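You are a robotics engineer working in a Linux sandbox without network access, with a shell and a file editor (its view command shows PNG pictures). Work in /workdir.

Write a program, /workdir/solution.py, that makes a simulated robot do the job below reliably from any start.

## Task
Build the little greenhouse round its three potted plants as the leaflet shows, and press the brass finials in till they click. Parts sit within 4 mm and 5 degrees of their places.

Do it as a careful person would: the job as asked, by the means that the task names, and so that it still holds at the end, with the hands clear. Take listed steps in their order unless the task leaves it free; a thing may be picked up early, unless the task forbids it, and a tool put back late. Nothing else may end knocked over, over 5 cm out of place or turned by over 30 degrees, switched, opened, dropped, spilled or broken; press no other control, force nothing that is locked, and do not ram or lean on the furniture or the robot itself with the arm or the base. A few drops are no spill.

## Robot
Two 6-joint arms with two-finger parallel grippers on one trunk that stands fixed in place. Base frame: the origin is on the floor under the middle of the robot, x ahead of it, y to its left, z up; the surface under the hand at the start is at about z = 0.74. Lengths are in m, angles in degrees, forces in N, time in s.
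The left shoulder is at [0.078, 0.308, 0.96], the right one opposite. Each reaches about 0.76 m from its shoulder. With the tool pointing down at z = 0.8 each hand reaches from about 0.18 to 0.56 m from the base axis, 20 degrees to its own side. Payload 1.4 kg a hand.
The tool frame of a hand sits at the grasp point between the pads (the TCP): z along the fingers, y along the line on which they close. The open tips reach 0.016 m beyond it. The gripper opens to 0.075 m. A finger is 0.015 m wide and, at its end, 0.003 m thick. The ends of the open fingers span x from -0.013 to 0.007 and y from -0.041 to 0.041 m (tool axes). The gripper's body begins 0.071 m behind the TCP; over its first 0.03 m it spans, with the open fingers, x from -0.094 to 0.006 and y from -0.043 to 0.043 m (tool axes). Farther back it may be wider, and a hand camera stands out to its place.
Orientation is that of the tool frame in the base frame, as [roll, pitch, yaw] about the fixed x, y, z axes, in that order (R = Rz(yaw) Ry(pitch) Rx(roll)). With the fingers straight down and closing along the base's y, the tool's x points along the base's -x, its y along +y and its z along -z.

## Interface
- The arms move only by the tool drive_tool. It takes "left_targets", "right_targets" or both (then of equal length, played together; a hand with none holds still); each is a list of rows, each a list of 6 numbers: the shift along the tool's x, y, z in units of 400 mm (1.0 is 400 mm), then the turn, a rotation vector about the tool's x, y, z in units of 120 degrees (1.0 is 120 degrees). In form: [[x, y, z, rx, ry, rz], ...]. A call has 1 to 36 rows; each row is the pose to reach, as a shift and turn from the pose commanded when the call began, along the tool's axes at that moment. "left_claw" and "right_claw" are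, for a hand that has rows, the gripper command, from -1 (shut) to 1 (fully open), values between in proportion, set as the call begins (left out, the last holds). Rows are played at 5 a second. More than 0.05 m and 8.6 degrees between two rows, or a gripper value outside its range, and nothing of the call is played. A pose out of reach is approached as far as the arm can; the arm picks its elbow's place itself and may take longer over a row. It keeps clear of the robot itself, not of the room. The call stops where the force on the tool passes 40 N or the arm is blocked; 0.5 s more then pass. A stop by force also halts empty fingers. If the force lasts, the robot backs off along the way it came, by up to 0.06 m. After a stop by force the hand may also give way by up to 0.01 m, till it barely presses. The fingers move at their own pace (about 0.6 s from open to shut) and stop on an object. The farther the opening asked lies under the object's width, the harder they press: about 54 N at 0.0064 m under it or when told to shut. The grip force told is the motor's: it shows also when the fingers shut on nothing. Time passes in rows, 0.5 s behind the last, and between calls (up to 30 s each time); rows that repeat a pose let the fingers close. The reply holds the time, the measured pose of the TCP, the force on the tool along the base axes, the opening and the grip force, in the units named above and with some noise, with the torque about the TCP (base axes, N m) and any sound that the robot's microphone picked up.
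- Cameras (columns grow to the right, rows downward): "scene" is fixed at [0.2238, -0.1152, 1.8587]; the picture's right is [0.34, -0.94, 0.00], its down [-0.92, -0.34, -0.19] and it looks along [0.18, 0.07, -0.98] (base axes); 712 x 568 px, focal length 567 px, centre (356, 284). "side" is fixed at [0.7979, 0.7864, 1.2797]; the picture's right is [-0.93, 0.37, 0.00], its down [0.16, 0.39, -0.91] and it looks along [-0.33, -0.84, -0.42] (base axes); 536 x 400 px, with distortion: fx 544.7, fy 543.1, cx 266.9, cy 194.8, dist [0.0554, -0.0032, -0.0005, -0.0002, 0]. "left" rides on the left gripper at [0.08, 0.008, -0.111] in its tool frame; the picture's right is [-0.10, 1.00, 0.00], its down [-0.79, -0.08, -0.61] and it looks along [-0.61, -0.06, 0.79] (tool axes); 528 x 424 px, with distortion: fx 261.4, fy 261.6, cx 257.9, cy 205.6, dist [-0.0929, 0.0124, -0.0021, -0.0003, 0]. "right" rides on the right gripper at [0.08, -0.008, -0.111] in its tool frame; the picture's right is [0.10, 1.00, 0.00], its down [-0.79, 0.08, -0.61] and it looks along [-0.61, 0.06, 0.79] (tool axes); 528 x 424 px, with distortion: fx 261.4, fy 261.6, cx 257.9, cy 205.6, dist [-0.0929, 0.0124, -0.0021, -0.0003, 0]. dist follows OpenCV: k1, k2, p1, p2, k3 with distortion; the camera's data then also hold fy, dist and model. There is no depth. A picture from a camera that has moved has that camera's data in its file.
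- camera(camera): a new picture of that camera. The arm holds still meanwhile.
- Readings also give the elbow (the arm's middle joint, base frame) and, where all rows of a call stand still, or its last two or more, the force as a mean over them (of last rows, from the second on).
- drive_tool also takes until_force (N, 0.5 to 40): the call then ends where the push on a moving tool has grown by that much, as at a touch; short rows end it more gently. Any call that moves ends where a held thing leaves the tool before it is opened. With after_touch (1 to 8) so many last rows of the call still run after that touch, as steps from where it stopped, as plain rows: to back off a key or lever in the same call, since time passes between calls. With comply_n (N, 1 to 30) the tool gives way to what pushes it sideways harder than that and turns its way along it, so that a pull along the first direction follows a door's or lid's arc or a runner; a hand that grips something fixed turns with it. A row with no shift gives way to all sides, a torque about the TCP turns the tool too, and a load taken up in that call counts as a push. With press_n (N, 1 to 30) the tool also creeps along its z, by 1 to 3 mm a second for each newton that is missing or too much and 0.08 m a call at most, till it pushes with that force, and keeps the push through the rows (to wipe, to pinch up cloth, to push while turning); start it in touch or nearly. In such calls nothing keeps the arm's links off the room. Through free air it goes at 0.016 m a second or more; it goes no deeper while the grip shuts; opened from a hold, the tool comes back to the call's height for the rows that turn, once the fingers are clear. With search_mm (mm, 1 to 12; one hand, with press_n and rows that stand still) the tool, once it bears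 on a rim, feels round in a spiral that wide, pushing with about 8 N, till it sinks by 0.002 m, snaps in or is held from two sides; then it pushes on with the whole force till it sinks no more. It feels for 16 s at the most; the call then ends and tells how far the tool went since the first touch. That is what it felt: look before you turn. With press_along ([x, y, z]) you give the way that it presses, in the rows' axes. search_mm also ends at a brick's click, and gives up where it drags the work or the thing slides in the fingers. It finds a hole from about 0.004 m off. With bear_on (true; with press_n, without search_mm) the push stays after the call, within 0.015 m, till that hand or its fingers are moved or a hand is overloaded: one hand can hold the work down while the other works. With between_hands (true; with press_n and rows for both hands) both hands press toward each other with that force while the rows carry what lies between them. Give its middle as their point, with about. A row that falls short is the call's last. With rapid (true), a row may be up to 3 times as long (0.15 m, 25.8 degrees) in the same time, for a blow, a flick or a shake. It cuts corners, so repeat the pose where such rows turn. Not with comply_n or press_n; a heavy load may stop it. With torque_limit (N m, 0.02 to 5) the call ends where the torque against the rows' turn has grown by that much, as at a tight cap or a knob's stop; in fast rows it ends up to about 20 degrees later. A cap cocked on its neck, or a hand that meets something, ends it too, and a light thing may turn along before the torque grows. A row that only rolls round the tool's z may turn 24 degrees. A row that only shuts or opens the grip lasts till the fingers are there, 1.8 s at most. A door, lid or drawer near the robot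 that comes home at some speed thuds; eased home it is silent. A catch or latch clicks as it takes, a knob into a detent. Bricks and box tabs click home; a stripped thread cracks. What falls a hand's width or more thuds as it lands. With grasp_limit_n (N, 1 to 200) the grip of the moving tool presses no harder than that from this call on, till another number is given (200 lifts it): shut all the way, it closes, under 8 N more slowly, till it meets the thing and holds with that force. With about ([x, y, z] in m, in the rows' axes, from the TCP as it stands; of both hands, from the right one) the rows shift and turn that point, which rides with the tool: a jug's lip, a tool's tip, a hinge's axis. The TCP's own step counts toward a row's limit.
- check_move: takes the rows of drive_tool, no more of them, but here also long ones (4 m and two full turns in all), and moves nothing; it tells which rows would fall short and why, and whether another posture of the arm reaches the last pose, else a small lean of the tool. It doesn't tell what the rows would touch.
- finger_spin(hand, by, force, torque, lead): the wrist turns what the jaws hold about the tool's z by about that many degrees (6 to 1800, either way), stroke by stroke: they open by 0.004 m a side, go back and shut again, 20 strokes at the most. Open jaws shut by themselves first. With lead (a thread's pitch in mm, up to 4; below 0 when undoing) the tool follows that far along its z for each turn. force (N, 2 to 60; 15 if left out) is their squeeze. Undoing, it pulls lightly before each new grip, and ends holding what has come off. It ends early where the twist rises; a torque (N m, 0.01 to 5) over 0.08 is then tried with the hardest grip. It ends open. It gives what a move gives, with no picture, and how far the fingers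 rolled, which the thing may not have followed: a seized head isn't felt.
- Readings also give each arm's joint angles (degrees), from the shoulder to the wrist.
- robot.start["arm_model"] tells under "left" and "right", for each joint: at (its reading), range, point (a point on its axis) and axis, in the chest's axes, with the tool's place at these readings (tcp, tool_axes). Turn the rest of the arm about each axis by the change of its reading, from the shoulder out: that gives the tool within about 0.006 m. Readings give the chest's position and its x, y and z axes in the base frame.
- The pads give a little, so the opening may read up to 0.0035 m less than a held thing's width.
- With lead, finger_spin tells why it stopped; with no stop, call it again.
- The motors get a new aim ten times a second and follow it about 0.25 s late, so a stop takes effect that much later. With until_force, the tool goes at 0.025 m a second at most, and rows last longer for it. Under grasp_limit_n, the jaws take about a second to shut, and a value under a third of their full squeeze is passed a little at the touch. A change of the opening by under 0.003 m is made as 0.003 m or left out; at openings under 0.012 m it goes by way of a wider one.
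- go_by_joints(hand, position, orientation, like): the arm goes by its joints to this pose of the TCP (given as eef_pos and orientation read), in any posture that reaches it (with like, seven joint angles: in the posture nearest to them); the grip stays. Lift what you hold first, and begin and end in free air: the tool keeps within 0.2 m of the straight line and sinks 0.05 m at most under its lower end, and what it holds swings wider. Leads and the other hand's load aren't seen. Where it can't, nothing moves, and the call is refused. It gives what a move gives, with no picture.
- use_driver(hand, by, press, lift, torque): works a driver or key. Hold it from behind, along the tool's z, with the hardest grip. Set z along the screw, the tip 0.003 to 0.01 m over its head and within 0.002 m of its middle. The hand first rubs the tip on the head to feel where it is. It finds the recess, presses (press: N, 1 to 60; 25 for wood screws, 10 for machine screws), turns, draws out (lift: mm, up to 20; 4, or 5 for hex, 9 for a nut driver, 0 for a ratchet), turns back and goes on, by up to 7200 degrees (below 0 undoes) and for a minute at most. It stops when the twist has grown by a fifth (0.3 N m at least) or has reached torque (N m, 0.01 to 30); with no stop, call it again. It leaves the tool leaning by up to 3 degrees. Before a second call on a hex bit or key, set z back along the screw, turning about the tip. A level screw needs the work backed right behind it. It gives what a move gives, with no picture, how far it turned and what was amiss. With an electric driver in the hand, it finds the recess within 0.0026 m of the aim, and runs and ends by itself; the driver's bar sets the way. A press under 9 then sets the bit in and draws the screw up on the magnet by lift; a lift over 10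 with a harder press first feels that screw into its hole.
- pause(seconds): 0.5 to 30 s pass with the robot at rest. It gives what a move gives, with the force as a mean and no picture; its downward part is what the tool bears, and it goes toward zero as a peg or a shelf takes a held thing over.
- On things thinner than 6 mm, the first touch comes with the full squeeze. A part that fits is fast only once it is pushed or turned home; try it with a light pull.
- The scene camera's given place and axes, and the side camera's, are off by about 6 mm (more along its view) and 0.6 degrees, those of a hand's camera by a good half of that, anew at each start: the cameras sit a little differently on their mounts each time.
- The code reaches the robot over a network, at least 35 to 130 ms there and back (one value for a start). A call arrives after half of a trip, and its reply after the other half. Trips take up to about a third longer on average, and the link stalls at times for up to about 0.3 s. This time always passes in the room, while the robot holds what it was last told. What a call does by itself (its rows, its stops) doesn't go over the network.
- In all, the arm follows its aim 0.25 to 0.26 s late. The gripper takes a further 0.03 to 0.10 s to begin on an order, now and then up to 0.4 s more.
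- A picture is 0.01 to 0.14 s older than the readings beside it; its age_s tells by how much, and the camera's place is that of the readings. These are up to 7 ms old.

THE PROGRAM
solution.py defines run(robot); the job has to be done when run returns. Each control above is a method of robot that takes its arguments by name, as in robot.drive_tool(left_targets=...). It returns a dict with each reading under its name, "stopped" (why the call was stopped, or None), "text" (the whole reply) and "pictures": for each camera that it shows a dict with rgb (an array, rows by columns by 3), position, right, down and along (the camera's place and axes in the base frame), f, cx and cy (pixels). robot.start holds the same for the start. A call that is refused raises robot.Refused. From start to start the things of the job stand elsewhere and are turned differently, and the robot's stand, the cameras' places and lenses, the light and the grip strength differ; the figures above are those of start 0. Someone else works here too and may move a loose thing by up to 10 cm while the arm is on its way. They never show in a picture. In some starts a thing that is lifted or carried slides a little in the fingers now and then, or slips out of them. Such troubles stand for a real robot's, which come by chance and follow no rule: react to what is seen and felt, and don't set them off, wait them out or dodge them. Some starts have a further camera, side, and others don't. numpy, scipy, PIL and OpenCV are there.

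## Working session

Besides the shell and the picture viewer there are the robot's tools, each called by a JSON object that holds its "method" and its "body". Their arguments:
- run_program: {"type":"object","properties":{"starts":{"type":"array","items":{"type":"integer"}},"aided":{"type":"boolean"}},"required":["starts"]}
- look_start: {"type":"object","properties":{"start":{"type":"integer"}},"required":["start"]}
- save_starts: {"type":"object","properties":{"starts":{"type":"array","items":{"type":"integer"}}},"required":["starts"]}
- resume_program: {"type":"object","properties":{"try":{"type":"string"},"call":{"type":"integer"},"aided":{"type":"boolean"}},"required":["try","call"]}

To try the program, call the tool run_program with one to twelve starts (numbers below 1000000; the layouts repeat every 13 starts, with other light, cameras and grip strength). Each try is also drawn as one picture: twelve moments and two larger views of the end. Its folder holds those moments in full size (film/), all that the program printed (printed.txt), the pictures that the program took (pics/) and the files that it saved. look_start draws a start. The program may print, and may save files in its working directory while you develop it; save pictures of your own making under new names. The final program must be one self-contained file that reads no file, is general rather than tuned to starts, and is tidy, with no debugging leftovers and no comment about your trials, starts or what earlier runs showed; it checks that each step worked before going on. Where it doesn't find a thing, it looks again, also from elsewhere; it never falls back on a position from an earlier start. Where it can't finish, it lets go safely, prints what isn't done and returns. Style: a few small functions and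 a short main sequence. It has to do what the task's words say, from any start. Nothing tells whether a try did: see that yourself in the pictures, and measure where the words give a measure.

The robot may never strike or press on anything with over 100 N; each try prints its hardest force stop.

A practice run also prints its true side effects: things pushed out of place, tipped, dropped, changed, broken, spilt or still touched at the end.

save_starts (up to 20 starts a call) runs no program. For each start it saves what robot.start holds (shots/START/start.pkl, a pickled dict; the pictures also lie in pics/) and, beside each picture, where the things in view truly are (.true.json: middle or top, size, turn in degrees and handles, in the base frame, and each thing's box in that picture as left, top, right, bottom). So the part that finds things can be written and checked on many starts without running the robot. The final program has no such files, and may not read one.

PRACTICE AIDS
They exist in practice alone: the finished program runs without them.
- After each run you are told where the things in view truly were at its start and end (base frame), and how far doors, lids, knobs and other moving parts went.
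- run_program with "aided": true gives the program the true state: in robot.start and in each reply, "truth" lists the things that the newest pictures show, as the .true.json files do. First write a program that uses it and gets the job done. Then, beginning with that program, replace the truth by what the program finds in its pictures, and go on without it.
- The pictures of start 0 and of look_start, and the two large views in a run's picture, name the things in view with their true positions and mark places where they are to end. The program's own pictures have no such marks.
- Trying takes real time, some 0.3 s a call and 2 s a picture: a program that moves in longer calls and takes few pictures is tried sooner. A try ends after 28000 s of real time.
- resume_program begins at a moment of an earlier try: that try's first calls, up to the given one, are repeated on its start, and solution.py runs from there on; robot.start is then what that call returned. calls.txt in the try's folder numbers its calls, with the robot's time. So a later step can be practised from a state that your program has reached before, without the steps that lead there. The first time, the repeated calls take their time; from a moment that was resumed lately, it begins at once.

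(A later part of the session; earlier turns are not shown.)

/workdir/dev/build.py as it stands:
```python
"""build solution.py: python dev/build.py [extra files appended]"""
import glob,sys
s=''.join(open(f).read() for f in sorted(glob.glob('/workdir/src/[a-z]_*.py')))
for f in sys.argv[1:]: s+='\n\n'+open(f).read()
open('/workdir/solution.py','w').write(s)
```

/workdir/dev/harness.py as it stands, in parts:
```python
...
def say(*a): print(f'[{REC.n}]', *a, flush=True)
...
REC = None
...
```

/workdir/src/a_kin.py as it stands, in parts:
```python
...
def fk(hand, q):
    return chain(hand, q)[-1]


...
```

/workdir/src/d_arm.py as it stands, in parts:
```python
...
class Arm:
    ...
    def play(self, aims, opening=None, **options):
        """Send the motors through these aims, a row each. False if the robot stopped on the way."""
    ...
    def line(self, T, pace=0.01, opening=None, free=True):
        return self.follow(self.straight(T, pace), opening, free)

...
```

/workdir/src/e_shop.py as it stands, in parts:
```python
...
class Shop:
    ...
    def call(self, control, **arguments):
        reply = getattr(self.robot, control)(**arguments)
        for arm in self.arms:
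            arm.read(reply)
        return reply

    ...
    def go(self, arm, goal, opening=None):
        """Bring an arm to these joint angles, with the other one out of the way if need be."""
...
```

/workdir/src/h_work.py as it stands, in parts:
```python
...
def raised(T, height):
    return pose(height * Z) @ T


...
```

```bash
cd /workdir && cat src/e_shop.py src/f_plan.py
```

```text
# ---------------------------------------------------------------- the workplace: what is where, looking at it, and getting about in it

class Trouble(Exception):
    """A step did not work as planned; the caller looks again and tries anew."""


class Part(Body):
    def __init__(self, name, parent, local, unsure):
        super().__init__(name, KINDS[name].shape)
        self.kind, self.home, self.shown, self.width = KINDS[name], None, 0.0, 0.0
        self.put(parent, local, unsure)

    def middle(self):
        return apply(self.pose, self.shape.middle)[0]


class Shop:
    def __init__(self, robot):
        self.robot, self.random = robot, np.random.default_rng(0)
        self.arms = [Arm(self, hand) for hand in HANDS]
        for arm in self.arms:
            arm.read(robot.start)
        self.mat, self.trunk = Body("mat", mat_shape()), Body("trunk", TRUNK)
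        self.base, self.room = Body("base", base_shape(), self.mat), Body("room", surroundings(), self.mat)
        self.parts, self.mirages, self.overhead = [], [], None

    def call(self, control, **arguments):
        reply = getattr(self.robot, control)(**arguments)
        for arm in self.arms:
            arm.read(reply)
        return reply

    def other(self, arm):
        return self.arms[arm is self.arms[0]]

    def standing(self, but=None):
        """All that is not carried."""
        return [self.mat, self.base, self.room, self.trunk] + [p for p in self.parts if p.parent is self.mat and p is not but]

    def obstacles(self, arm):
        other = self.other(arm)
        return self.standing() + other.bodies + [other.held] * bool(other.held)

    def everything(self):
        return [self.mat, self.base, self.room, self.trunk] + self.parts + self.arms[0].bodies + self.arms[1].bodies

    def view(self, arm):
        return View(self.robot.camera(camera=arm.hand)["pictures"][arm.hand], arm.eye)

    def look(self, arms, wanted=None):
        """Take pictures from these hands, and fit the hands and the parts in sight to them. True if the wanted part shows."""
        views, scene = [self.view(arm) for arm in arms], self.everything()
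        movers = [arm for arm in self.arms if arm in arms or (wanted and arm.held is wanted)]
        slopes = [arm.errors.slopes(arm.q, arm.strain) for arm in movers]
        for arm, H in zip(movers, slopes):
            arm.body.doubt = H @ arm.errors.cov @ H.T + doubt(0.1, 0.02)
        known = [self.mat, self.base] + [p for p in self.parts if p.parent is self.mat and p is not wanted]
        for arm, view in zip(arms, views):
            rough_fit(arm.body, outlines([view], known, scene, 8))
            lines = outlines([view], known, scene, 8)
            fine_fit([arm.body], lines, (5.0, 3.0))
            if support(lines) < 0.25:
                arm.body.local, view.lost = arm.body.expected, True
        if wanted:
            self.make_out(wanted, views, scene)
        for reaches, spacing in (((3.0,), 6), ((2.0, 1.5), 4)):
            lines = outlines([v for v in views if not v.lost], known, scene, 1.5 * spacing) + outlines(views, [wanted] * bool(wanted), scene, 0.6 * spacing)
            parts = [p for p in self.parts if any(o.body is p for o in lines)]
            left = fine_fit([arm.body for arm in movers] + parts, lines, reaches)
        blocks = [left[i:i + 6, i:i + 6] for i in range(0, len(left), 6)]
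        for part in self.parts:
            part.shown = support([o for o in lines if o.body is part])
        for part, rest in zip(parts, blocks[len(movers):]):
            part.put(part.parent, *((part.local, rest + doubt(0.2, 0.2)) if part.shown > 0.35 else (part.expected, part.doubt)))
        for arm, H, rest in zip(movers, slopes, blocks):
            arm.errors.learn(H, arm.body.doubt, rest, twist_of(inv(arm.body.expected) @ arm.body.local))
            arm.update()
        return bool(wanted) and wanted.shown > 0.4

    def make_out(self, part, views, scene):
        """Get a part near its pose in the pictures. One that lies may also be the other way round."""
        middle, tries = apply(part.local, part.shape.middle)[0], []
        reversible = part.parent is self.mat and part.name == "finial" and abs(part.local[2, 2]) < 0.5
        for start in [part.local] + [pose(middle, turn(Z, 180)) @ pose(-middle) @ part.local] * int(reversible):
            part.put(part.parent, start, part.doubt)
            rough_fit(part, outlines(views, [part], scene, 3), part.doubt + doubt(1.5, 1.0))
            lines = outlines(views, [part], scene, 3)
            fine_fit([part], lines, (4.0, 2.5))
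            tries.append((support(lines), start, part.local))
        _, part.expected, part.local = max(tries, key=lambda t: t[0])

    def gaps(self, arm, q, opening, bodies):
        """How far the arm and its load keep from the bodies, at each set of joint angles."""
        balls, own = arm.balls(q, opening)
        if arm.held:
            T = arm.frames(q)[-1] @ arm.held.local
            balls = np.concatenate([balls, carried(T, arm.held.kind.balls)], -2)
            if arm.held.name in POTS:
                own = np.where(T[..., 2, 2] > np.cos(np.radians(18)), own, -1)
        return np.minimum(clearance(balls, bodies), own + 0.02)

    def route(self, arm, goal, opening):
        """Corners of a clear way to the goal: straight if possible, else the shortest among some random raised ones."""
        bodies, start = self.obstacles(arm), arm.q
        ends = self.gaps(arm, np.array([start, goal]), opening, bodies)
        lift = np.array([0, -1, 0.1, 0.9, 0, 0])
        for spread in (0, 0.05, 0.12, 0.2, 0.3, 0.45):
            count = 80 if spread else 1
            shares = self.random.uniform((0, 0.7), (0.3, 1), (count, 2))[..., None]
            vias = start + shares * (goal - start) + spread * self.random.normal(size=(count, 2, 6))
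            vias += (0.35 + spread) * bool(spread) * self.random.uniform(size=(count, 2, 1)) * lift
            vias = np.clip(vias, np.minimum(LOW + 0.12, np.minimum(start, goal)), np.maximum(HIGH - 0.12, np.maximum(start, goal)))
            ways = np.concatenate([np.broadcast_to(start, (count, 1, 6)), vias, np.broadcast_to(goal, (count, 1, 6))], 1)
            ways = ways[np.argsort(norm(np.diff(ways, axis=1) * (1, 1, 1, 0.6, 0.5, 0.3)).sum(1))]
            for some in np.array_split(ways, (count + 7) // 8):
                q = np.concatenate([np.linspace(some[:, k], some[:, k + 1], n, axis=1) for k, n in enumerate((14, 26, 14))], 1)
                tips = fk(arm.hand, q)[..., :3, 3]
                needed = np.minimum(ends[0] + 0.2 * norm(tips - tips[:, :1]), ends[1] + 0.2 * norm(tips - tips[:, -1:])) - 0.003
                clear = np.all(self.gaps(arm, q, opening, bodies) >= np.minimum(needed, 0.022), 1)
                if clear.any():
                    return some[clear.argmax()]
        return None

    def go(self, arm, goal, opening=None):
        """Bring an arm to these joint angles, with the other one out of the way if need be."""
        other, width = self.other(arm), max(arm.opening, opening or 0)
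        if self.gaps(arm, goal[None], width, other.bodies)[0] < 0.025 and not other.held:
            self.park(other)
        corners = self.route(arm, goal, width)
        if corners is None and norm(other.q - self.resting(other)) > 0.2 and not other.held:
            self.park(other)
            corners = self.route(arm, goal, width)
        if corners is None or not arm.follow(arm.paced(corners), opening):
            raise Trouble(f"no clear way for the {arm.hand} arm")

    def resting(self, arm):
        return np.radians([55 * SIDE[arm.hand], 0, -5, 75, 0, 0])

    def park(self, arm):
        corners = self.route(arm, self.resting(arm), arm.opening)
        if corners is None or not arm.follow(arm.paced(corners)):
            raise Trouble(f"the {arm.hand} arm cannot get clear")

    def watch(self, arm, points, keep_off=(), near=0.2, steep=0.6):
        """Bring an arm's camera to where it sees the points best, clear of the given balls."""
        count, middle = 1500, points.mean(0)
        back = turn(Z, self.random.uniform(0, 360, count)) @ turn(Y, self.random.uniform(5, 80, count)) @ Z
        side = unit(np.cross(Z, back))
        aimed = np.stack([side, np.cross(-back, side), -back], -1) @ turn(Z, self.random.uniform(-180, 180, count)) @ turn(X, -19)
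        q = np.vstack([arm.q, arm.ik(pose(middle + back * self.random.uniform(near, near + 0.14, (count, 1)), aimed) @ inv(arm.eye.local))])
        q = q[(arm.room(q) > 6) | (np.arange(len(q)) == 0)]
        balls, own = arm.balls(q, 0.0)
        clear = (own > 0.01) & (clearance(balls, self.standing() + list(keep_off), 0.04) > 0.03)
        if not clear.any():
            return False
        q, eyes = q[clear], arm.frames(q[clear])[-1] @ arm.eye.local
        seen = apply(inv(eyes), points)
        framed = (np.abs(seen[..., 0]) < 0.75 * seen[..., 2]) & (np.abs(seen[..., 1] + 0.38 * seen[..., 2]) < 0.32 * seen[..., 2])
        costs = 6 * norm(seen).mean(1) + 4 * (1 - framed.mean(1)) + 0.25 * norm(q - arm.q) + 0.4 * (norm(q - arm.q) > 0)
        costs += 1.5 * (unit(eyes[:, :3, 3] - middle)[:, 2] - steep) ** 2
        best = np.argsort(costs)[:60]
        for i in best:
            rays = points - eyes[i, :3, 3]
            costs[i] += 4 * np.mean(cast(self.standing() + list(keep_off), eyes[i, :3, 3], unit(rays))[0] < norm(rays) - 0.02)
        goal = q[best[costs[best].argmin()]]
        if norm(goal - arm.q) > 0:
            self.go(arm, goal, 0.0)
        return True


# ---------------------------------------------------------------- choosing grips

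STANDOFF, PASSING, PARKING = 0.035, 4.0, 3.0


class Grips:
    """Tool poses in a part's frame, each with the width between the pads, a cost, and the skew at which it is taken."""

    def __init__(self, poses, widths, costs, skews=None):
        self.poses, self.widths, self.costs = poses, widths, costs
        self.skews = np.zeros(len(poses)) if skews is None else skews

    def __getitem__(self, which):
        which = np.atleast_1d(which)
        return Grips(self.poses[which], self.widths[which], self.costs[which], self.skews[which])

    def __len__(self):
        return len(self.poses)

    def times(self, count):
        return self[np.tile(np.arange(len(self)), count)]

    def turned(self, turns):
        more = self.times(len(turns))
        more.poses = (turns[:, None] @ self.poses).reshape(-1, 4, 4)
        return more

    def skewed(self, skews):
        more = self.times(len(skews))
        more.skews = np.repeat(skews, len(self))
        return more

    def taken(self):
        return self.poses @ pose(R=turn(X, self.skews))

    def opening(self):
        return np.minimum(self.widths + 0.018 + 0.0007 * np.abs(self.skews), OPEN)


def grips_of(kind):
    """Every pinch of a kind from all round its closing axis, where the fingers keep off the part."""
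    poses, widths, costs = [], [], []
    for (point, axis, width, bite, cost), s in itertools.product(kind.pinches, BOTH):
        ahead = -X if axis[2] else -Z
        R = np.c_[np.cross(s * axis, ahead), s * axis, ahead] @ turn(Y, np.arange(-180, 180, 7.5))
        poses += list(pose(mm(*point), R) @ pose(mm(0, 0, bite - 16)))
        widths, costs = widths + [width / 1000] * len(R), costs + [cost] * len(R)
    grips = Grips(np.array(poses), np.array(widths), np.array(costs))
    balls = hand_balls(grips.poses, grips.widths + 0.008)
    deep = (np.arange(balls.shape[1]) >= 2 * len(FINGER_BALLS))
    part = [Body("part", kind.shape)]
    return grips[(clearance(balls[:, ~deep], part) > 0.002) & (clearance(balls[:, deep], part) > 0.008)]


def best_few(costs, count):
    order = np.argsort(costs)[:count]
    return order[np.isfinite(costs[order])]


def ease(arm, T, opening, bodies):
    """A cost for each tool pose that grows near the ends of the joints' ranges and near the bodies; infinite beyond."""
    q, costs = arm.ik(T), np.full(len(T), np.inf)
    left = arm.room(q)
    ok = np.flatnonzero(left > 3)
    if len(ok):
        balls, own = arm.balls(q[ok], np.broadcast_to(opening, len(T))[ok])
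        gap = 1000 * np.minimum(clearance(balls, bodies, 0.01), own)
        costs[ok] = np.where(gap > -2, (np.maximum(10 - left[ok], 0) / 5) ** 2 + (np.maximum(8 - gap, 0) / 4) ** 2 + 1.5 * np.maximum(2 - gap, 0), np.inf)
    return costs


def ease_along(arm, T, shifts, opening, bodies, costs):
    """The worst ease on a passage, for the poses whose cost so far is finite."""
    costs, opening = costs.copy(), np.broadcast_to(opening, len(T))
    for shift in shifts:
        ok = np.isfinite(costs)
        costs[ok] = np.maximum(costs[ok], ease(arm, pose(np.broadcast_to(shift, (len(T), 3))[ok]) @ T[ok], opening[ok], bodies))
    return costs


def ease_to_leave(arm, T, opening, bodies, costs, up=Z):
    """The best way for open fingers to come and go: backward, upward or between. Gives costs and ways."""
    ways = [unit(k * up - (1 - k) * T[:, :3, 2] + 1e-6) for k in (0.5, 1, 0)]
    tries = np.array([ease_along(arm, T, [way * STANDOFF * k for k in (1, 0.3, 0.65)], opening, bodies, costs) + 0.05 * i
                      for i, way in enumerate(ways)])
    return tries.min(0), np.array(ways)[tries.argmin(0), np.arange(len(T))]


class Plan:
    """How a part gets to its place: straight from a grip, by way of the other hand, or by way of a new spot on the mat."""

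    def __init__(self, shop, part, place, depth):
        self.shop, self.part, self.kind, self.place, self.depth = shop, part, part.kind, place, depth
        self.goals = shop.mat.pose @ place @ self.kind.turns
        self.bodies, self.grips, self.memo = shop.standing(but=part), grips_of(part.kind), {}

    def remembered(self, key, work):
        if key not in self.memo:
            self.memo[key] = work()
        return self.memo[key]

    def placing(self, arm, grips):
        """Cost of setting the part from each grip, with the best (turn of the goal, height of release) for it."""
        choices = list(itertools.product(self.goals, self.kind.drops))
        T = np.concatenate([pose(drop * Z) @ goal @ grips.poses for goal, drop in choices])
        drops, opening = np.repeat([drop for _, drop in choices], len(grips)), np.tile(grips.widths, len(choices))
        rises = [(share * (self.depth + 0.015 - drops))[:, None] * Z for share in (1, 0.5, 0.15)]
        costs = ease(arm, T, opening + 0.011, self.bodies)
        costs = ease_along(arm, T, rises, opening, self.bodies, costs)
        costs = ease_to_leave(arm, T, opening + 0.011, self.bodies + [Body("goal", self.kind.shape, None, self.goals[0])], costs)[0]
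        ok = np.isfinite(costs)
        costs[ok] += 4 * np.abs(jacobian(arm.hand, arm.ik(T[ok]))[:, 2, 3:]).sum(1) + 80 * drops[ok] + (1 + T[ok, 2, 2]) / 2
        costs = costs.reshape(len(choices), -1)
        return costs.min(0) + grips.costs, [choices[i] for i in costs.argmin(0)]

    def picking(self, arm, grips, where):
        """Cost of taking each grip on the part where it lies, and the way to come in."""
        T = pose(0.003 * Z) @ where @ grips.taken()
        bodies = self.bodies + [Body("part", self.kind.shape, None, where)] * (where.ndim == 2)
        costs = np.where(np.abs(T[:, 2, 1]) < 0.1 + 0.016 * np.abs(grips.skews), 0, np.inf)
        costs = ease_along(arm, T, [0 * Z, 0.03 * Z], grips.opening(), bodies, costs)
        costs, ways = ease_to_leave(arm, T, grips.opening(), bodies, costs)
        return costs + (grips.skews / 9) ** 2 + 0.5 * (grips.skews != 0), ways

    def worth(self, arm, passes):
        """The grips from which an arm does best, with that many passes allowed, and their costs."""
        def work():
            if passes:
                grips = self.grips[self.shop.random.permutation(len(self.grips))[:90]]
                costs = self.passing(arm, grips, passes)[0] + grips.costs
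            else:
                grips, costs = self.grips, self.placing(arm, self.grips)[0]
            best = best_few(costs + self.shop.random.uniform(0, 1.5, len(costs)) * (costs > costs.min()), 36)
            return grips[best], costs[best]
        return self.remembered((arm.hand, passes), work)

    def meetings(self, arm, count):
        """Random poses of a hand in the room in front of the robot, with its joints far from their ends."""
        random = self.shop.random
        R = rot(unit(random.normal(size=(6 * count, 3))) * random.uniform(0, np.pi, (6 * count, 1))) @ turn(Y, 130)
        T = pose(random.uniform((0.25, -0.15, 0.93), (0.5, 0.2, 1.12), (6 * count, 3)), R)
        return T[arm.room(arm.ik(T)) > 15]

    def passing(self, arm, grips, passes):
        """Cost of going on from each grip by passing the part to the other hand, and that hand's grip."""
        other = self.shop.other(arm)
        takes, values = self.worth(other, passes - 1)
        takes, values = takes.turned(self.kind.turns), np.tile(values, len(self.kind.turns))
        meetings = self.remembered(arm.hand, lambda: self.meetings(arm, 200))
        costs, chosen = np.full(len(grips), np.inf), [None] * len(grips)
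        for i in range(len(grips) if len(takes) else 0):
            relative = inv(grips.poses[i]) @ takes.poses
            gaps = clearance(hand_balls(relative, takes.opening()), hand_bodies(grips.widths[i] + 0.014), 0.035)
            totals = np.where(gaps > 0.016, values + PASSING + 100 * (0.035 - gaps), np.inf)
            for k in best_few(totals, 6):
                if np.sum(other.room(other.ik(meetings @ relative[k])) > 10) > 2:
                    costs[i], chosen[i] = totals[k], takes[k]
                    break
        return costs, chosen

    def spots(self):
        """Free spots on the mat from which the part can go straight to its place, and their costs."""
        random, count = self.shop.random, 400
        lying = turn(Y, 90) if self.name == "finial" else np.eye(3)
        middle = np.c_[random.uniform((-0.19, -0.33), (0.06, 0.33), (count, 2)), np.full(count, np.abs(lying[2]) @ (self.kind.shape.high - self.kind.shape.middle))]
        spots = pose(middle, turn(Z, random.uniform(0, 360, count)) @ lying) @ pose(-self.kind.shape.middle)
        on_mat = np.all(np.abs(apply(spots, self.kind.balls[:, :3])[..., :2] - mm(-35, 0)) < mm(172, 392), (1, 2))
        spots = self.shop.mat.pose @ spots[on_mat]
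        spots = spots[clearance(carried(pose(0.02 * Z) @ spots, self.kind.balls * (1, 1, 1, 0) + (0, 0, 0, 0.018)), self.bodies) > 0][:60]
        costs = np.full(len(spots), np.inf)
        for arm in self.shop.arms:
            grips, values = self.worth(arm, 0)
            grips, values = grips.turned(self.kind.turns), np.tile(values, len(self.kind.turns))
            if len(grips) and len(spots):
                picks = self.picking(arm, grips.times(len(spots)), np.repeat(spots, len(grips), 0))[0]
                costs = np.minimum(costs, (picks.reshape(len(spots), -1) + values).min(1))
        best = best_few(costs, 16)
        return spots[best], costs[best]

    def parking(self, arm, grips):
        """Cost of going on from each grip by setting the part down elsewhere, and where."""
        spots, values = self.remembered("spots", self.spots) if self.name in LOOSE else ([], [])
        if not len(spots):
            return np.full(len(grips), np.inf), [None] * len(grips)
        spots, values = (spots[:, None] @ self.kind.turns).reshape(-1, 4, 4), np.repeat(values, len(self.kind.turns))
        tries = grips.times(len(spots))
        tries.skews[:] = 0
        costs = self.picking(arm, tries, np.repeat(spots, len(grips), 0))[0].reshape(len(spots), -1) + values[:, None]
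        return costs.min(0) + PARKING, spots[costs.argmin(0)]

    @property
    def name(self):
        return self.part.name

    def least(self):
        return min(self.worth(arm, 0)[1].min(initial=np.inf) for arm in self.shop.arms)

    def onward(self, arm, grips):
        """For each grip the cheapest way on, as (cost, what to do, how). Dearer ways are worked out only if needed."""
        ways = (("place", 0, lambda: self.placing(arm, grips)), ("park", PARKING, lambda: self.parking(arm, grips)),
                ("pass", PASSING, lambda: self.passing(arm, grips, 1)), ("pass", 2 * PASSING, lambda: self.passing(arm, grips, 2)))
        best = [(np.inf, None, None)] * len(grips)
        for what, least, work in ways:
            if min(b[0] for b in best) > least + self.least() + 1 or not least:
                costs, hows = work()
                best = [(c, what, how) if c < b[0] else b for c, how, b in zip(costs + (what != "place") * grips.costs / 2, hows, best)]
        return best

    def first_grip(self):
        """The cost of this plan, the plan, and the arm, the grip and the way in with which to take the part up."""
        count = len(self.kind.turns) * len(self.kind.skews)
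        grips, found = self.grips.turned(self.kind.turns).skewed(self.kind.skews), []
        options = [(arm, *self.picking(arm, grips, self.part.pose)) for arm in self.shop.arms]
        for arm, costs, ways in options:
            totals = costs + np.tile(self.placing(arm, self.grips)[0], count)
            found += [(totals[i], arm, grips[i], ways[i]) for i in best_few(totals, 1)]
        for arm, costs, ways in options:
            some = best_few(costs + grips.costs + self.shop.random.uniform(0, 1.5, len(costs)), 40)
            if len(some) and min([f[0] for f in found], default=np.inf) > self.least() + PARKING + costs.min():
                found += [(costs[i] + on[0], arm, grips[i], ways[i]) for i, on in zip(some, self.onward(arm, grips[some]))]
        cost, *first = min(found, key=lambda f: f[0], default=(np.inf,))
        return cost, self, *first
```

```bash
cd /workdir && cat src/h_work.py dev/harness.py dev/x1.py
```

```text
# ---------------------------------------------------------------- taking, passing and setting parts

TIPS = mm((0, 0, 10))


def raised(T, height):
    return pose(height * Z) @ T


def held_grip(arm):
    return Grips(inv(arm.held.local)[None], np.array([arm.held.width]), np.zeros(1))


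def attach(arm, part, grip):
    """Hang a part on the hand that has shut on it. The pads centre it and turn it square."""
    slip = twist_of(inv(arm.body.pose) @ part.pose @ grip.poses[0]) * (1, 0, 1, 0, 1, 0)
    part.put(arm.body, nudge(slip) @ inv(grip.poses[0]), doubt(1.2, 1.5))
    arm.held, part.width, part.home = part, grip.widths[0], None


def detach(shop, arm):
    part, arm.held = arm.held, None
    part.put(shop.mat, inv(shop.mat.pose) @ part.pose, doubt(1.5, 2))
    return part


def forget(shop, part):
    shop.parts.remove(part)
    for arm in shop.arms:
        arm.held = None if arm.held is part else arm.held


def check_hold(shop, arm):
    if arm.opening < arm.held.width - 0.005:
        name = arm.held.name
        forget(shop, arm.held)
        raise Trouble(f"the {name} has slipped out")


def reach_round(shop, arm, part, grip, way, eyes):
    """Bring the open fingers round a part, looking again at each stage."""
    for distance in (STANDOFF, 0.012, 0.0):
        before = part.pose
        for _ in range(2):
            T = pose(distance * way) @ part.pose @ grip.taken()[0]
            if arm.room(arm.ik(T)) < 0 or not arm.line(T):
                raise Trouble(f"cannot get at the {part.name}")
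            if distance == 0:
                return arm.settle(T, TIPS, (0.0012, 0.0012, 0.03))
            shop.look(eyes, part)
            if norm(arm.misses(pose(distance * way) @ part.pose @ grip.taken()[0], TIPS))[0] < 0.004:
                break


def take(shop, part, arm, grip, way):
    """Pick a part up. False if it turns out to lie so differently that the grip has to be chosen anew."""
    opening, before = grip.opening()[0], part.pose
    starts = arm.ik(pose(np.array([[0.03], [0.015], [0]]) * unit(way + Z) + STANDOFF * way) @ part.pose @ grip.taken()[0])
    gaps = np.where(arm.room(starts) > 2, shop.gaps(arm, starts, opening, shop.standing()), -1)
    shop.go(arm, starts[np.minimum(gaps, 0.015).argmax()], opening)
    if not (shop.look([arm], part) or shop.look([arm], part)):
        shop.mirages.append(part.middle())
        forget(shop, part)
        raise Trouble(f"the {part.name} is not where it was seen")
    if norm(apply(part.pose, part.kind.feet) - apply(before, part.kind.feet)).max() > 0.008:
        return False
    reach_round(shop, arm, part, grip, way, [arm])
    arm.grip(0.0, 8 if grip.skews[0] else 200)
    attach(arm, part, grip)
    arm.line(raised(arm.body.pose, 0.032), 0.008)
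    if grip.skews[0]:
        arm.grip(0.0)
    check_hold(shop, arm)
    return True


def let_go(shop, arm):
    """Open the fingers and draw them off by the way with the most room."""
    arm.relax()
    opening = min(arm.held.width + 0.011, OPEN)
    arm.grip(opening)
    part, T = detach(shop, arm), arm.body.pose
    ways = np.array([unit(k * Z - (1 - k) * T[:3, 2] + 1e-6) for k in (0.5, 0.75, 0.25, 1, 0)])
    q = arm.ik(pose(ways[:, None] * STANDOFF * np.array([0.2, 0.45, 0.7, 1])[:, None]) @ T)
    gaps = shop.gaps(arm, q, opening, shop.obstacles(arm))
    way = ways[(gaps.min(1) + 0.1 * gaps.mean(1) + 0.002 * np.minimum(arm.room(q).min(1) - 2, 0)).argmax()]
    arm.line(pose(STANDOFF * way) @ T, 0.007)
    return part


def fitting_pose(shop, part, goal, depth, height):
    """The pose of a part at some height over its goal, moved as the parts that take it are moved from their own places."""
    mates = [p for p in shop.parts if p.home is not None and p.name not in POTS]
    feet, shifts = apply(raised(goal, height), part.kind.feet), []
    for foot, entry in zip(feet, apply(raised(goal, depth), part.kind.feet)):
        gaps = [m.shape.distance(apply(inv(shop.mat.pose @ m.home), entry))[0] for m in mates]
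        mate = mates[np.argmin(gaps)] if min(gaps, default=1) < 0.012 else None
        shifts.append(apply(mate.pose @ inv(shop.mat.pose @ mate.home), foot)[0] - foot if mate else 0 * foot)
    middle, shifts = feet.mean(0), np.array(shifts)
    levers = np.cross(np.eye(3), (feet - middle)[:, None]).transpose(0, 2, 1).reshape(-1, 3)
    tilt = np.linalg.solve(levers.T @ levers + 1e-4 * np.eye(3), levers.T @ shifts.ravel())
    return pose(middle + shifts.mean(0), rot(tilt)) @ pose(-middle) @ raised(goal, height)


def sink(arm, T, feet, within, tries=5):
    """Lower the held part to a tool pose; where it catches, bear on it a little more and work it round."""
    for k in range(tries):
        path = arm.straight(raised(T, -0.001 - 0.002 * k), 0.002 if norm(arm.misses(T, feet)).max() < 0.02 else 0.007)
        if k:
            J = np.linalg.inv(jacobian(arm.hand, path[-1])[:3, :3])
            ring = (turn(Z, np.arange(0, 720, 45)) @ X) * np.r_[np.linspace(0.4, 1, 8), np.linspace(1, 0, 8)][:, None] * 0.0007 * k
            path = np.vstack([path, path[-1] + np.c_[ring @ J.T, np.zeros((len(ring), 3))]])
        arm.follow(path, free=False)
        if arm.misses(T, feet)[:, 2].min() > -within:
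            return True
    return False


def set_in_place(shop, arm, plan, goal, drop):
    """Line the held part up over its place under both cameras, lower it in and let go. True if it then sits right."""
    part, other, depth = arm.held, shop.other(arm), plan.depth
    feet = lambda: apply(part.local, part.kind.feet)
    tool = lambda height: fitting_pose(shop, part, goal, depth, height) @ inv(part.local)
    shop.go(arm, arm.ik(tool(depth + 0.015)))
    check_hold(shop, arm)
    points = np.vstack([apply(raised(goal, depth + h), part.kind.feet) for h in (0, 0.012)] + [apply(raised(goal, depth), part.shape.middle)])
    ghosts = arm.bodies + [b for h in (0, depth / 2) for b in arm.ghost(tool(h))] + arm.ghost(tool(0) @ pose(-STANDOFF * Z))
    eyes = [arm] + [other] * shop.watch(other, points, ghosts)
    part.doubt = part.doubt + doubt(1.5, 2.5)
    for height in (0.008, 0.004, 0.003, 0.003):
        if not shop.look(eyes, part) and not shop.look(eyes, part):
            raise Trouble(f"the {part.name} does not show in the hand")
        miss = arm.misses(tool(depth + height), feet())
        if height < 0.004 and norm(miss[:, :2]).max() < 2 * part.kind.leeway:
            break
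        arm.settle(tool(depth + height), feet(), (part.kind.leeway * (1 + (height > 0.004)), 0.0015, 0.015))
    arm.settle(tool(depth + 0.001), feet(), (part.kind.leeway, 0.0012, 0.02))
    if not (sink(arm, tool(max(depth - 0.007, drop)), feet(), 0.0025) and sink(arm, tool(drop), feet(), 0.0012)):
        shop.look(eyes, part)
        if arm.misses(tool(drop), feet())[:, 2].min() < -0.0025:
            arm.line(tool(depth + 0.015), 0.006, free=False)
            raise Trouble(f"the {part.name} does not go in")
    let_go(shop, arm)
    part.put(shop.mat, inv(shop.mat.pose) @ fitting_pose(shop, part, goal, depth, 0), doubt(1.5, 1.5))
    if not shop.look(eyes, part):
        forget(shop, part)
        raise Trouble(f"the {part.name} is not at its place")
    corners = part.shape.corners
    if norm(apply(part.pose, corners) - apply(goal, corners)).max() < 0.004:
        part.home = inv(shop.mat.pose) @ goal
    return part.home is not None


def set_down(shop, arm, spot):
    """Lay the held part on a free spot of the mat."""
    part = arm.held
    shop.go(arm, arm.ik(raised(spot, 0.025) @ inv(part.local)))
    shop.look([arm], part)
    check_hold(shop, arm)
    T, middle = spot @ inv(part.local), apply(part.local, part.shape.middle)
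    arm.line(raised(T, 0.004))
    sink(arm, T, middle, 0.001, 1)
    let_go(shop, arm)
    part.put(shop.mat, *lying(part.shape, *apply(part.local, part.shape.middle)[0, :2], (inv(shop.mat.pose) @ spot)[:3, :3]))


def hand_over(shop, arm, plan, grip):
    """Pass the held part to the other hand."""
    part, other = arm.held, shop.other(arm)
    meetings = plan.meetings(arm, 3000)
    takes = meetings @ part.local @ grip.poses[0]
    poses = [(arm, meetings), (arm, meetings @ pose(-0.05 * Z)), (other, takes), (other, takes @ pose(-0.05 * Z))]
    costs = -np.minimum(np.min([a.room(a.ik(T)) for a, T in poses], 0), 25) + 6 * norm(arm.ik(meetings) - arm.q)
    if part.name in POTS:
        costs += 1000 * ((meetings @ part.local)[:, 2, 2] < 0.97)
    for i in np.argsort(costs)[:60]:
        q = [a.ik(T[i]) for a, T in poses]
        if min(a.room(j) for (a, _), j in zip(poses, q)) > 4 and shop.gaps(arm, np.array(q[:2]), arm.opening, shop.standing()).min() > 0.025 \
                and shop.gaps(other, np.array(q[2:]), 0.03, shop.standing()).min() > 0.025 \
                and shop.gaps(other, np.array(q[2:]), 0.03, arm.ghost(meetings[i])).min() > 0.008:
            break
    else:
        raise Trouble("the hands find no place to meet")
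    shop.go(arm, q[0])
    check_hold(shop, arm)
    shop.go(other, q[3], grip.opening()[0])
    part.doubt = part.doubt + doubt(1.5, 2.5)
    if not (shop.look([other, arm], part) or shop.look([other, arm], part)):
        raise Trouble(f"the {part.name} does not show in the hand")
    reach_round(shop, other, part, grip, -takes[i, :3, 2], [other, arm])
    other.grip(0.0)
    if other.opening < grip.widths[0] - 0.005:
        other.line(other.body.pose @ pose(-0.05 * Z), opening=grip.opening()[0])
        raise Trouble(f"the {other.hand} hand has missed the {part.name}")
    opening, arm.held = part.width + 0.016, None
    attach(other, part, grip)
    arm.grip(min(opening, OPEN))
    arm.line(arm.body.pose @ pose(-0.05 * Z))
    shop.park(arm)


def choose(shop, name, place, depth):
    """The spare part of a name that is easiest to bring to a place: its plan, and the arm, grip and way to take it with."""
    if not spare(shop, name):
        hunt(shop, name)
    plans = [Plan(shop, part, place, depth) for part in spare(shop, name)]
    cost, plan, *first = min((plan.first_grip() for plan in plans), key=lambda f: f[0])
    if not np.isfinite(cost):
        raise Trouble(f"no grip on the {name} leads to its place")
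    return plan, first


def fit(shop, name, place, depth):
    """Do one step of the leaflet, trying again after whatever goes wrong. True if the part sits."""
    for _ in range(16):
        arm = next((a for a in shop.arms if a.held), None)
        try:
            if arm is None:
                plan, first = choose(shop, name, place, depth)
                take(shop, plan.part, *first)
                continue
            _, what, how = plan.onward(arm, held_grip(arm))[0]
            if what == "pass":
                hand_over(shop, arm, plan, how)
            elif what == "park":
                set_down(shop, arm, how)
            elif what is None:
                raise Trouble(f"this grip on the {name} leads nowhere")
            elif set_in_place(shop, arm, plan, *how):
                return True
        except Trouble as trouble:
            print(f"Trying again: {trouble}.")
    return False
# ---- development harness
import pickle, time, os, traceback, json
np.set_printoptions(precision=1, suppress=True, linewidth=200)
CFG = json.load(open('/workdir/dev/cfg.json'))
class Rec:
    def __init__(s, robot): s.r, s.n, s.start, s.t, s.log, s.Refused = robot, 0, robot.start, 0, [], robot.Refused
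    def __getattr__(s, name):
        def f(**k):
            r = getattr(s.r, name)(**k); s.n += 1; s.t = r.get('time', s.t)
            if name == 'camera': s.last = r
            else:
                s.log.append((s.n, name, k, {a: b for a, b in r.items() if a != 'pictures'}))
                if r['stopped'] or 'sound' in r['text'].lower() or 'click' in r['text'] or 'thud' in r['text']: say('  REPLY', r['stopped'], [l for l in r['text'].split('\n') if 'sound' in l.lower() or 'click' in l or 'thud' in l])
            return r
        return f
def say(*a): print(f'[{REC.n}]', *a, flush=True)
def snapshot(shop):
    par = lambda p: 'mat' if p.parent is shop.mat else [a.body for a in shop.arms].index(p.parent)
    return pickle.dumps(dict(n=REC.n if REC else 0, mat=shop.mat.local, over=shop.overhead.local, mirages=shop.mirages, random=shop.random,
        parts=[(p.name, par(p), {k: v for k, v in vars(p).items() if k not in ('parent', 'shape', 'kind')}) for p in shop.parts],
        arms=[(a.errors.mean, a.errors.cov, a.eye.local, a.lag, a.reading, a.aim, a.opening) for a in shop.arms]))
def restore(shop, blob):
    d = pickle.loads(blob); shop.mat.put(None, d['mat']); shop.overhead = Body('scene', None, None, d['over']); shop.mirages = d['mirages']; shop.random = d['random']; shop.parts = []
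    for a, (m, c, e, lag, a.reading, a.aim, a.opening) in zip(shop.arms, d['arms']):
        a.errors.mean[:] = m; a.errors.cov = c; a.eye.put(a.body, e); a.lag = lag; a.held = None; a.update()
    for n, par, v in d['parts']:
        p = Part(n, shop.mat if par == 'mat' else shop.arms[par].body, np.eye(4), None); vars(p).update(v); shop.parts.append(p)
        if par != 'mat': shop.arms[par].held = p
    return d['n']
def overlay(view, bodies, scene, s=2):
    im = cv2.resize(np.clip(view.raw[..., ::-1], 0, 255).astype(np.uint8), None, fx=s, fy=s, interpolation=cv2.INTER_CUBIC)
    for o in outlines([view], bodies, scene, 4):
        for u in o.pixels(): cv2.circle(im, tuple(((u + .5) * s * 16 - 8).astype(int)), 8, (255, 0, 255), -1, cv2.LINE_AA, 4)
    return im
U = np.array([1000] * 3 + [57.3] * 3)
def based(T0, T1): return np.r_[T1[:3, 3] - T0[:3, 3], rotvec(T1 @ inv(T0))] * U
REC = None
def instrument():
    look0, view0 = Shop.look, Shop.view
    def view(self, arm):
        v = view0(self, arm); v.pic = REC.last['pictures'][arm.hand]; v.raw = v.pic['rgb']; self.views.append(v); return v
    def look(self, arms, wanted=None):
        self.views = []; blob = snapshot(self); A = [a.body.pose for a in arms]; P = wanted.local if wanted else None
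        ok = look0(self, arms, wanted); sc = self.everything()
        say('  look', *[f'{a.hand[0]}{"LOST" * v.lost} {based(T, a.body.pose)}' for a, T, v in zip(arms, A, self.views)], f'{wanted.name} {wanted.shown:.2f} {twist_of(inv(P) @ wanted.local) * U} sd {np.sqrt(np.diag(wanted.doubt)) * U}' if wanted else '')
        if CFG.get('pics', 1):
            pickle.dump((blob, [a.hand for a in arms], self.parts.index(wanted) if wanted else None, [{**v.pic, 'rgb': cv2.imencode('.png', v.raw)[1]} for v in self.views]), open(f'look{REC.n:04d}.pkl', 'wb'))
            cv2.imwrite(f'look{REC.n:04d}.jpg', np.hstack([overlay(v, [self.mat, self.base] + self.parts, sc)[:600] for v in self.views]))
        return ok
    Shop.look, Shop.view = look, view
    def wrap(name, note):
        f0 = globals()[name]
        def f(*a, **k):
            if note: say(name, note(*a))
            return f0(*a, **k)
        globals()[name] = f
    tilt = lambda T: np.degrees(np.arccos(np.clip(-T[2, 2], -1, 1))).round()
    wrap('take', lambda shop, part, arm, grip, way: (part.name, arm.hand, 'at', part.local[:3, 3] * 1000, 'tilt', tilt(part.pose @ grip.poses[0]), 'skew', grip.skews[0], grip.poses[0, :3, 3] * 1000))
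    wrap('set_in_place', lambda shop, arm, plan, goal, drop: (arm.hand, 'opening', round(arm.opening * 1000, 1), 'tilt', tilt(goal @ inv(arm.held.local)), 'drop', drop))
    wrap('hand_over', lambda shop, arm, plan, grip: arm.hand); wrap('set_down', lambda shop, arm, spot: (arm.hand, spot[:3, 3] * 1000))
    sink0, settle0 = sink, Arm.settle
    def sink1(arm, T, feet, *a):
        n = REC.n; ok = sink0(arm, T, feet, *a); say('  sink', ok, REC.n - n, (arm.misses(T, feet) * 1000).round(1).tolist(), 'F', arm.force); return ok
    def settle1(arm, T, feet, *a):
        n = REC.n; ok = settle0(arm, T, feet, *a); say('  settle', ok, REC.n - n, (arm.misses(T, feet).mean(0) * 1000), based(arm.body.pose, T)[3:]); return ok
    globals()['sink'] = sink1; Arm.settle = settle1
def run(robot):
    global REC
    REC = Rec(robot); instrument(); shop = Shop(REC); shop.views = []; t0 = time.time()
    try:
        if CFG.get('resume'): REC.n = restore(shop, open(CFG['resume'], 'rb').read())
        else:
            survey(shop)
            for a in shop.arms: say(a.hand, 'offsets', np.degrees(a.errors.offset(a.reading)), 'stand', a.errors.mean[:6] * U, 'lag', np.degrees(a.lag).ravel())
        first = sum(p.home is not None for p in shop.parts)
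        if CFG.get('extra'): exec(open(CFG['extra']).read(), globals(), locals()); return
        for i, (name, place, depth) in list(enumerate(STEPS))[first:CFG.get('until', 99)]:
            open(f'step{i:02d}_{REC.n}.pkl', 'wb').write(snapshot(shop)); say(f'=== {i} {name} t={REC.t:.0f} real={time.time() - t0:.0f}')
            if not fit(shop, name, place, depth / 1000): say('FAILED'); break
            p = [p for p in shop.parts if p.home is not None and norm(p.home[:3, 3] - place[:3, 3]) < 1e-4][0]; say('DONE', name, based(p.home, p.local))
        else: open(f'step{i + 1:02d}_{REC.n}.pkl', 'wb').write(snapshot(shop))
    except Exception: traceback.print_exc(file=__import__('sys').stdout)
    finally: pickle.dump(REC.log, open('log.pkl', 'wb'))
arm,other=shop.arms
arm.line(raised(arm.body.pose,0.04))
rng=np.random.default_rng(1);centre=arm.q.copy()
for phase in range(2):
    say('phase',phase,np.degrees(arm.q))
    for i in range(36):
        j=rng.choice([1,2,3,5,1,2]);aim=arm.aim.copy();aim[j]=arm.motors(centre)[j]+np.radians(rng.uniform(-2.6,2.6));a0,q0=arm.aim,arm.reading
        if i%4==3: aim=arm.aim
        arm.play([aim]*2)
        print(j,'daim',np.degrees(aim-a0)[j].round(2),'dq',np.degrees(arm.reading-q0).round(2).tolist(),'slack',np.degrees(arm.aim-arm.reading).round(2).tolist())
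    shop.park(other)
```

```bash
cd /workdir && cat runs/011_start1/printed.txt | cut -c1-200 | head -80
```

```text
[207] phase 0 [-47.5  57.8 -51.2  53.9  26.6 -40.4]
3 daim 1.49 dq [-0.02, 0.01, -0.01, 1.38, 0.09, -0.0] slack [-0.31, 1.19, -0.63, 0.87, 0.85, -0.73]
5 daim -1.01 dq [-0.01, 0.24, -0.56, 0.62, 0.09, -0.8] slack [-0.3, 0.95, -0.07, 0.25, 0.76, -0.94]
1 daim -2.27 dq [0.02, -0.1, -0.04, 0.25, 0.0, -0.31] slack [-0.33, -1.23, -0.03, -0.0, 0.75, -0.63]
2 daim 0.0 dq [-0.01, -0.02, -0.0, 0.01, -0.0, 0.0] slack [-0.31, -1.21, -0.03, -0.01, 0.76, -0.63]
2 daim 0.26 dq [-0.01, -0.01, -0.01, -0.01, -0.0, -0.0] slack [-0.31, -1.2, 0.24, -0.01, 0.76, -0.63]
1 daim 1.24 dq [-0.0, 0.07, -0.0, 0.02, 0.0, 0.0] slack [-0.3, -0.03, 0.24, -0.02, 0.75, -0.64]
1 daim 1.06 dq [-0.01, 0.04, 0.51, -0.12, -0.01, -0.0] slack [-0.29, 0.99, -0.26, 0.1, 0.76, -0.63]
1 daim 0.0 dq [-0.01, -0.0, 0.0, 0.0, -0.0, -0.0] slack [-0.28, 0.99, -0.26, 0.1, 0.77, -0.63]
1 daim 0.18 dq [-0.01, -0.0, 0.0, 0.0, -0.0, -0.0] slack [-0.27, 1.17, -0.26, 0.1, 0.77, -0.63]
2 daim -0.55 dq [-0.06, 0.28, -0.76, 0.16, 0.09, 0.01] slack [-0.21, 0.89, -0.05, -0.07, 0.68, -0.64]
1 daim -3.4 dq [0.05, -0.18, -0.24, 0.23, -0.09, -0.01] slack [-0.26, -2.33, 0.19, -0.29, 0.77, -0.63]
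3 daim 0.0 dq [-0.0, -0.03, -0.01, 0.01, 0.0, -0.1] slack [-0.26, -2.31, 0.2, -0.3, 0.77, -0.53]
2 daim -0.21 dq [-0.04, -0.99, 0.84, -0.55, 0.09, 0.11] slack [-0.23, -1.32, -0.86, 0.25, 0.68, -0.64]
2 daim 2.54 dq [-0.03, -0.01, 2.2, 0.01, 0.02, 0.0] slack [-0.19, -1.3, -0.52, 0.24, 0.66, -0.64]
1 daim 1.83 dq [-0.01, 0.09, 0.0, 0.01, -0.0, 0.0] slack [-0.18, 0.44, -0.52, 0.23, 0.66, -0.64]
2 daim 0.0 dq [-0.01, 0.0, -0.01, -0.01, -0.0, -0.0] slack [-0.17, 0.44, -0.51, 0.24, 0.66, -0.64]
1 daim 1.25 dq [0.03, 0.08, -0.03, -0.02, 0.01, -0.0] slack [-0.2, 1.61, -0.48, 0.27, 0.65, -0.64]
2 daim -1.09 dq [-0.01, 0.35, -0.67, 0.01, -0.01, 0.0] slack [-0.19, 1.26, -0.9, 0.26, 0.66, -0.64]
2 daim -1.98 dq [-0.01, 0.47, -2.61, 0.1, -0.0, -0.1] slack [-0.18, 0.79, -0.27, 0.15, 0.66, -0.54]
2 daim 0.0 dq [-0.01, 0.0, -0.01, -0.01, -0.0, -0.0] slack [-0.17, 0.79, -0.26, 0.17, 0.66, -0.54]
3 daim -4.35 dq [0.03, 0.12, -0.75, -2.35, 0.01, 0.01] slack [-0.21, 0.67, 0.49, -1.84, 0.65, -0.55]
5 daim 2.51 dq [-0.03, 0.73, -1.33, -0.46, -0.02, 0.89] slack [-0.17, -0.06, 1.82, -1.38, 0.67, 1.07]
3 daim 2.58 dq [0.01, -0.01, 0.66, 1.05, 0.0, 0.19] slack [-0.19, -0.05, 1.16, 0.15, 0.67, 0.88]
1 daim 0.0 dq [-0.0, 0.04, -0.07, 0.31, -0.0, 0.0] slack [-0.18, -0.09, 1.23, -0.16, 0.67, 0.88]
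3 daim -0.44 dq [-0.0, -0.07, 1.2, -0.25, 0.01, 0.01] slack [-0.18, -0.02, 0.03, -0.34, 0.66, 0.87]
1 daim -1.36 dq [0.0, -0.01, -0.08, 0.03, 0.0, 0.1] slack [-0.18, -1.38, 0.11, -0.37, 0.66, 0.77]
3 daim 0.59 dq [0.0, -0.05, 0.02, -0.0, -0.0, -0.0] slack [-0.18, -1.34, 0.09, 0.22, 0.66, 0.77]
1 daim 0.0 dq [-0.0, -0.02, -0.0, 0.01, 0.0, 0.0] slack [-0.18, -1.32, 0.1, 0.21, 0.66, 0.77]
2 daim 0.52 dq [-0.02, 0.01, -0.03, 0.06, -0.01, -0.01] slack [-0.16, -1.33, 0.65, 0.16, 0.67, 0.78]
5 daim 1.13 dq [-0.01, 0.05, -0.82, 0.91, 0.0, 0.6] slack [-0.15, -1.38, 1.47, -0.75, 0.67, 1.3]
5 daim -1.71 dq [0.0, -0.04, 0.02, -0.01, -0.01, -0.1] slack [-0.16, -1.34, 1.44, -0.74, 0.67, -0.3]
5 daim 0.0 dq [-0.01, -0.01, -0.0, 0.0, 0.03, 0.0] slack [-0.14, -1.34, 1.44, -0.74, 0.65, -0.31]
1 daim 1.88 dq [-0.04, 0.1, 0.01, 0.01, -0.01, -0.0] slack [-0.11, 0.44, 1.44, -0.75, 0.66, -0.31]
1 daim -0.71 dq [0.04, -0.02, -0.01, -0.0, -0.01, -0.0] slack [-0.15, -0.25, 1.45, -0.74, 0.67, -0.3]
1 daim -2.56 dq [-0.03, -0.15, 0.3, -0.06, 0.02, 0.01] slack [-0.11, -2.66, 1.15, -0.68, 0.65, -0.31]
1 daim 0.0 dq [0.0, -0.0, -0.04, 0.05, -0.0, -0.01] slack [-0.12, -2.65, 1.19, -0.73, 0.65, -0.31]
[244] phase 1 [-47.8  58.8 -53.6  55.5  26.9 -40. ]
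3 daim -2.91 dq [-0.01, 0.04, -0.1, -2.32, -0.01, -0.0] slack [-0.09, -2.55, 1.24, -1.3, 0.66, -0.21]
2 daim 3.1 dq [0.03, -0.09, 2.27, -0.15, 0.0, -0.01] slack [-0.11, -2.46, 2.07, -1.15, 0.65, -0.21]
1 daim 3.57 dq [-0.05, 0.35, 0.16, -0.05, 0.08, 0.0] slack [-0.06, 0.75, 1.91, -1.1, 0.57, -0.21]
2 daim 0.0 dq [-0.0, 0.28, -0.03, 0.07, -0.0, -0.0] slack [-0.06, 0.47, 1.94, -1.17, 0.57, -0.21]
5 daim -2.62 dq [0.0, 0.01, -0.01, -0.02, -0.0, -2.0] slack [-0.06, 0.46, 1.95, -1.15, 0.57, -0.82]
2 daim -1.09 dq [0.03, -0.01, 0.03, -0.05, 0.01, -0.19] slack [-0.09, 0.47, 0.83, -1.1, 0.56, -0.63]
2 daim 0.99 dq [-0.03, -0.02, 2.07, -1.13, -0.01, -0.01] slack [-0.06, 0.49, -0.25, 0.03, 0.57, -0.62]
1 daim 0.0 dq [0.0, 0.01, -0.0, -0.11, -0.0, -0.0] slack [-0.06, 0.48, -0.25, 0.13, 0.57, -0.62]
3 daim 2.9 dq [0.02, -0.01, 0.01, 1.62, 0.01, 0.0] slack [-0.08, 0.49, -0.26, 1.41, 0.56, -0.63]
2 daim -0.16 dq [-0.02, 0.02, -0.0, 0.99, -0.01, -0.0] slack [-0.06, 0.47, -0.42, 0.43, 0.57, -0.62]
2 daim -3.4 dq [0.03, 0.01, -3.68, 0.03, 0.01, 0.01] slack [-0.09, 0.47, -0.14, 0.4, 0.56, -0.63]
2 daim 0.0 dq [-0.01, 0.0, -0.01, -0.01, -0.0, -0.0] slack [-0.08, 0.46, -0.14, 0.41, 0.56, -0.63]
3 daim -1.13 dq [0.02, 0.02, -0.93, 0.01, 0.01, 0.0] slack [-0.1, 0.44, 0.79, -0.73, 0.55, -0.63]
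2 daim 2.28 dq [-0.01, 0.0, 2.35, -0.3, -0.01, -0.0] slack [-0.09, 0.44, 0.72, -0.43, 0.56, -0.63]
2 daim 0.44 dq [0.0, -0.02, 0.54, -0.17, -0.0, -0.01] slack [-0.09, 0.45, 0.62, -0.26, 0.56, -0.62]
1 daim 0.0 dq [0.01, 0.07, -0.08, 0.04, 0.01, 0.01] slack [-0.1, 0.39, 0.71, -0.3, 0.56, -0.63]
2 daim 1.1 dq [-0.03, 0.01, 0.18, -0.03, -0.01, -0.01] slack [-0.07, 0.38, 1.63, -0.27, 0.57, -0.62]
1 daim -1.11 dq [-0.0, -0.03, -0.01, 0.2, 0.0, 0.0] slack [-0.06, -0.7, 1.64, -0.47, 0.57, -0.62]
2 daim -0.61 dq [0.03, -0.01, -0.17, 0.35, 0.01, 0.01] slack [-0.1, -0.69, 1.2, -0.83, 0.55, -0.63]
2 daim 0.0 dq [-0.03, 0.0, -0.01, -0.01, -0.01, -0.0] slack [-0.07, -0.69, 1.21, -0.82, 0.56, -0.63]
2 daim -3.67 dq [0.0, -0.04, -2.42, -0.07, -0.01, -0.01] slack [-0.07, -0.65, -0.04, -0.75, 0.57, -0.62]
1 daim 0.86 dq [-0.03, 0.01, 0.02, -0.38, -0.01, 0.0] slack [-0.04, 0.2, -0.06, -0.36, 0.58, -0.62]
3 daim -0.25 dq [0.04, 0.04, -0.03, 0.01, 0.02, 0.0] slack [-0.08, 0.16, -0.03, -0.61, 0.56, -0.62]
1 daim 0.0 dq [-0.02, 0.02, -0.06, 0.04, -0.01, 0.0] slack [-0.05, 0.14, 0.03, -0.65, 0.57, -0.62]
1 daim -3.36 dq [0.05, -0.25, -1.08, 0.1, 0.01, 0.0] slack [-0.1, -2.97, 1.11, -0.75, 0.56, -0.63]
1 daim 1.13 dq [-0.01, -0.07, 0.07, -0.09, 0.0, -0.1] slack [-0.08, -1.77, 1.04, -0.66, 0.56, -0.53]
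5 daim 1.34 dq [-0.03, 0.0, -0.0, -0.01, -0.01, 0.1] slack [-0.05, -1.77, 1.04, -0.65, 0.57, 0.71]
1 daim 0.0 dq [-0.0, -0.01, -0.0, 0.0, 0.0, 0.0] slack [-0.05, -1.76, 1.04, -0.66, 0.57, 0.71]
5 daim 1.93 dq [0.02, -0.04, 0.01, 0.04, 0.01, 1.61] slack [-0.08, -1.72, 1.03, -0.7, 0.55, 1.03]
1 daim -0.08 dq [-0.0, -0.03, 0.04, 0.0, -0.01, 0.1] slack [-0.07, -1.78, 0.99, -0.7, 0.56, 0.93]
1 daim 1.42 dq [-0.01, 0.08, -0.03, -0.02, -0.0, -0.0] slack [-0.06, -0.44, 1.02, -0.68, 0.56, 0.93]
1 daim 0.0 dq [0.0, 0.01, 0.0, -0.0, -0.0, -0.0] slack [-0.06, -0.44, 1.02, -0.68, 0.56, 0.94]
2 daim 2.96 dq [-0.04, -0.01, 3.58, -0.12, 0.02, 0.1] slack [-0.02, -0.44, 0.4, -0.55, 0.55, 0.84]
2 daim 0.93 dq [0.02, 0.01, 0.02, 0.01, 0.01, 0.0] slack [-0.04, -0.45, 1.31, -0.57, 0.54, 0.83]
2 daim -1.39 dq [0.0, -0.01, -0.02, -0.02, -0.0, -0.0] slack [-0.04, -0.44, -0.06, -0.55, 0.54, 0.83]
3 daim 0.0 dq [-0.0, -0.01, -0.0, 0.0, 0.0, 0.0] slack [-0.04, -0.43, -0.06, -0.55, 0.54, 0.83]
```

```bash
cd /workdir && cat > dev/x2.py <<'EOF'
arm,other=shop.arms
arm.line(raised(arm.body.pose,0.04))
def gbj(aim):
    T=fk(arm.hand,aim);arm.aim=aim
    return shop.call("go_by_joints",hand=arm.hand,position=T[:3,3].tolist(),orientation=Rotation.from_matrix(T[:3,:3]).as_euler("xyz",degrees=True).tolist())
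for conf in (arm.q.copy(),np.radians([-40,25,-10,55,20,-40])):
  shop.go(arm,conf)
  for mode in ('drive','gbj'):
    say('mode',mode,np.degrees(arm.q));t0=REC.t;r0=time.time()
    for i in range(28):
        aim=arm.aim+np.radians([0.1,-0.3,-0.3,0.3,0.2,0.3])*(1 if i<14 else -1);q0=arm.reading
        if mode=='drive': arm.play([aim]*2)
        else:
            try: r=gbj(aim)
            except robot.Refused as e: print('refused',e); break
        print('dq',np.degrees(arm.reading-q0).round(2).tolist(),'slack',np.degrees(arm.aim-arm.reading).round(2).tolist())
    say('time',REC.t-t0,time.time()-r0)
print(r['text'])
EOF
echo '{"resume":"/workdir/runs/010_start1/step04_206.pkl","extra":"/workdir/dev/x2.py"}' > dev/cfg.json; python dev/build.py dev/harness.py
```

```text
(no output)
```

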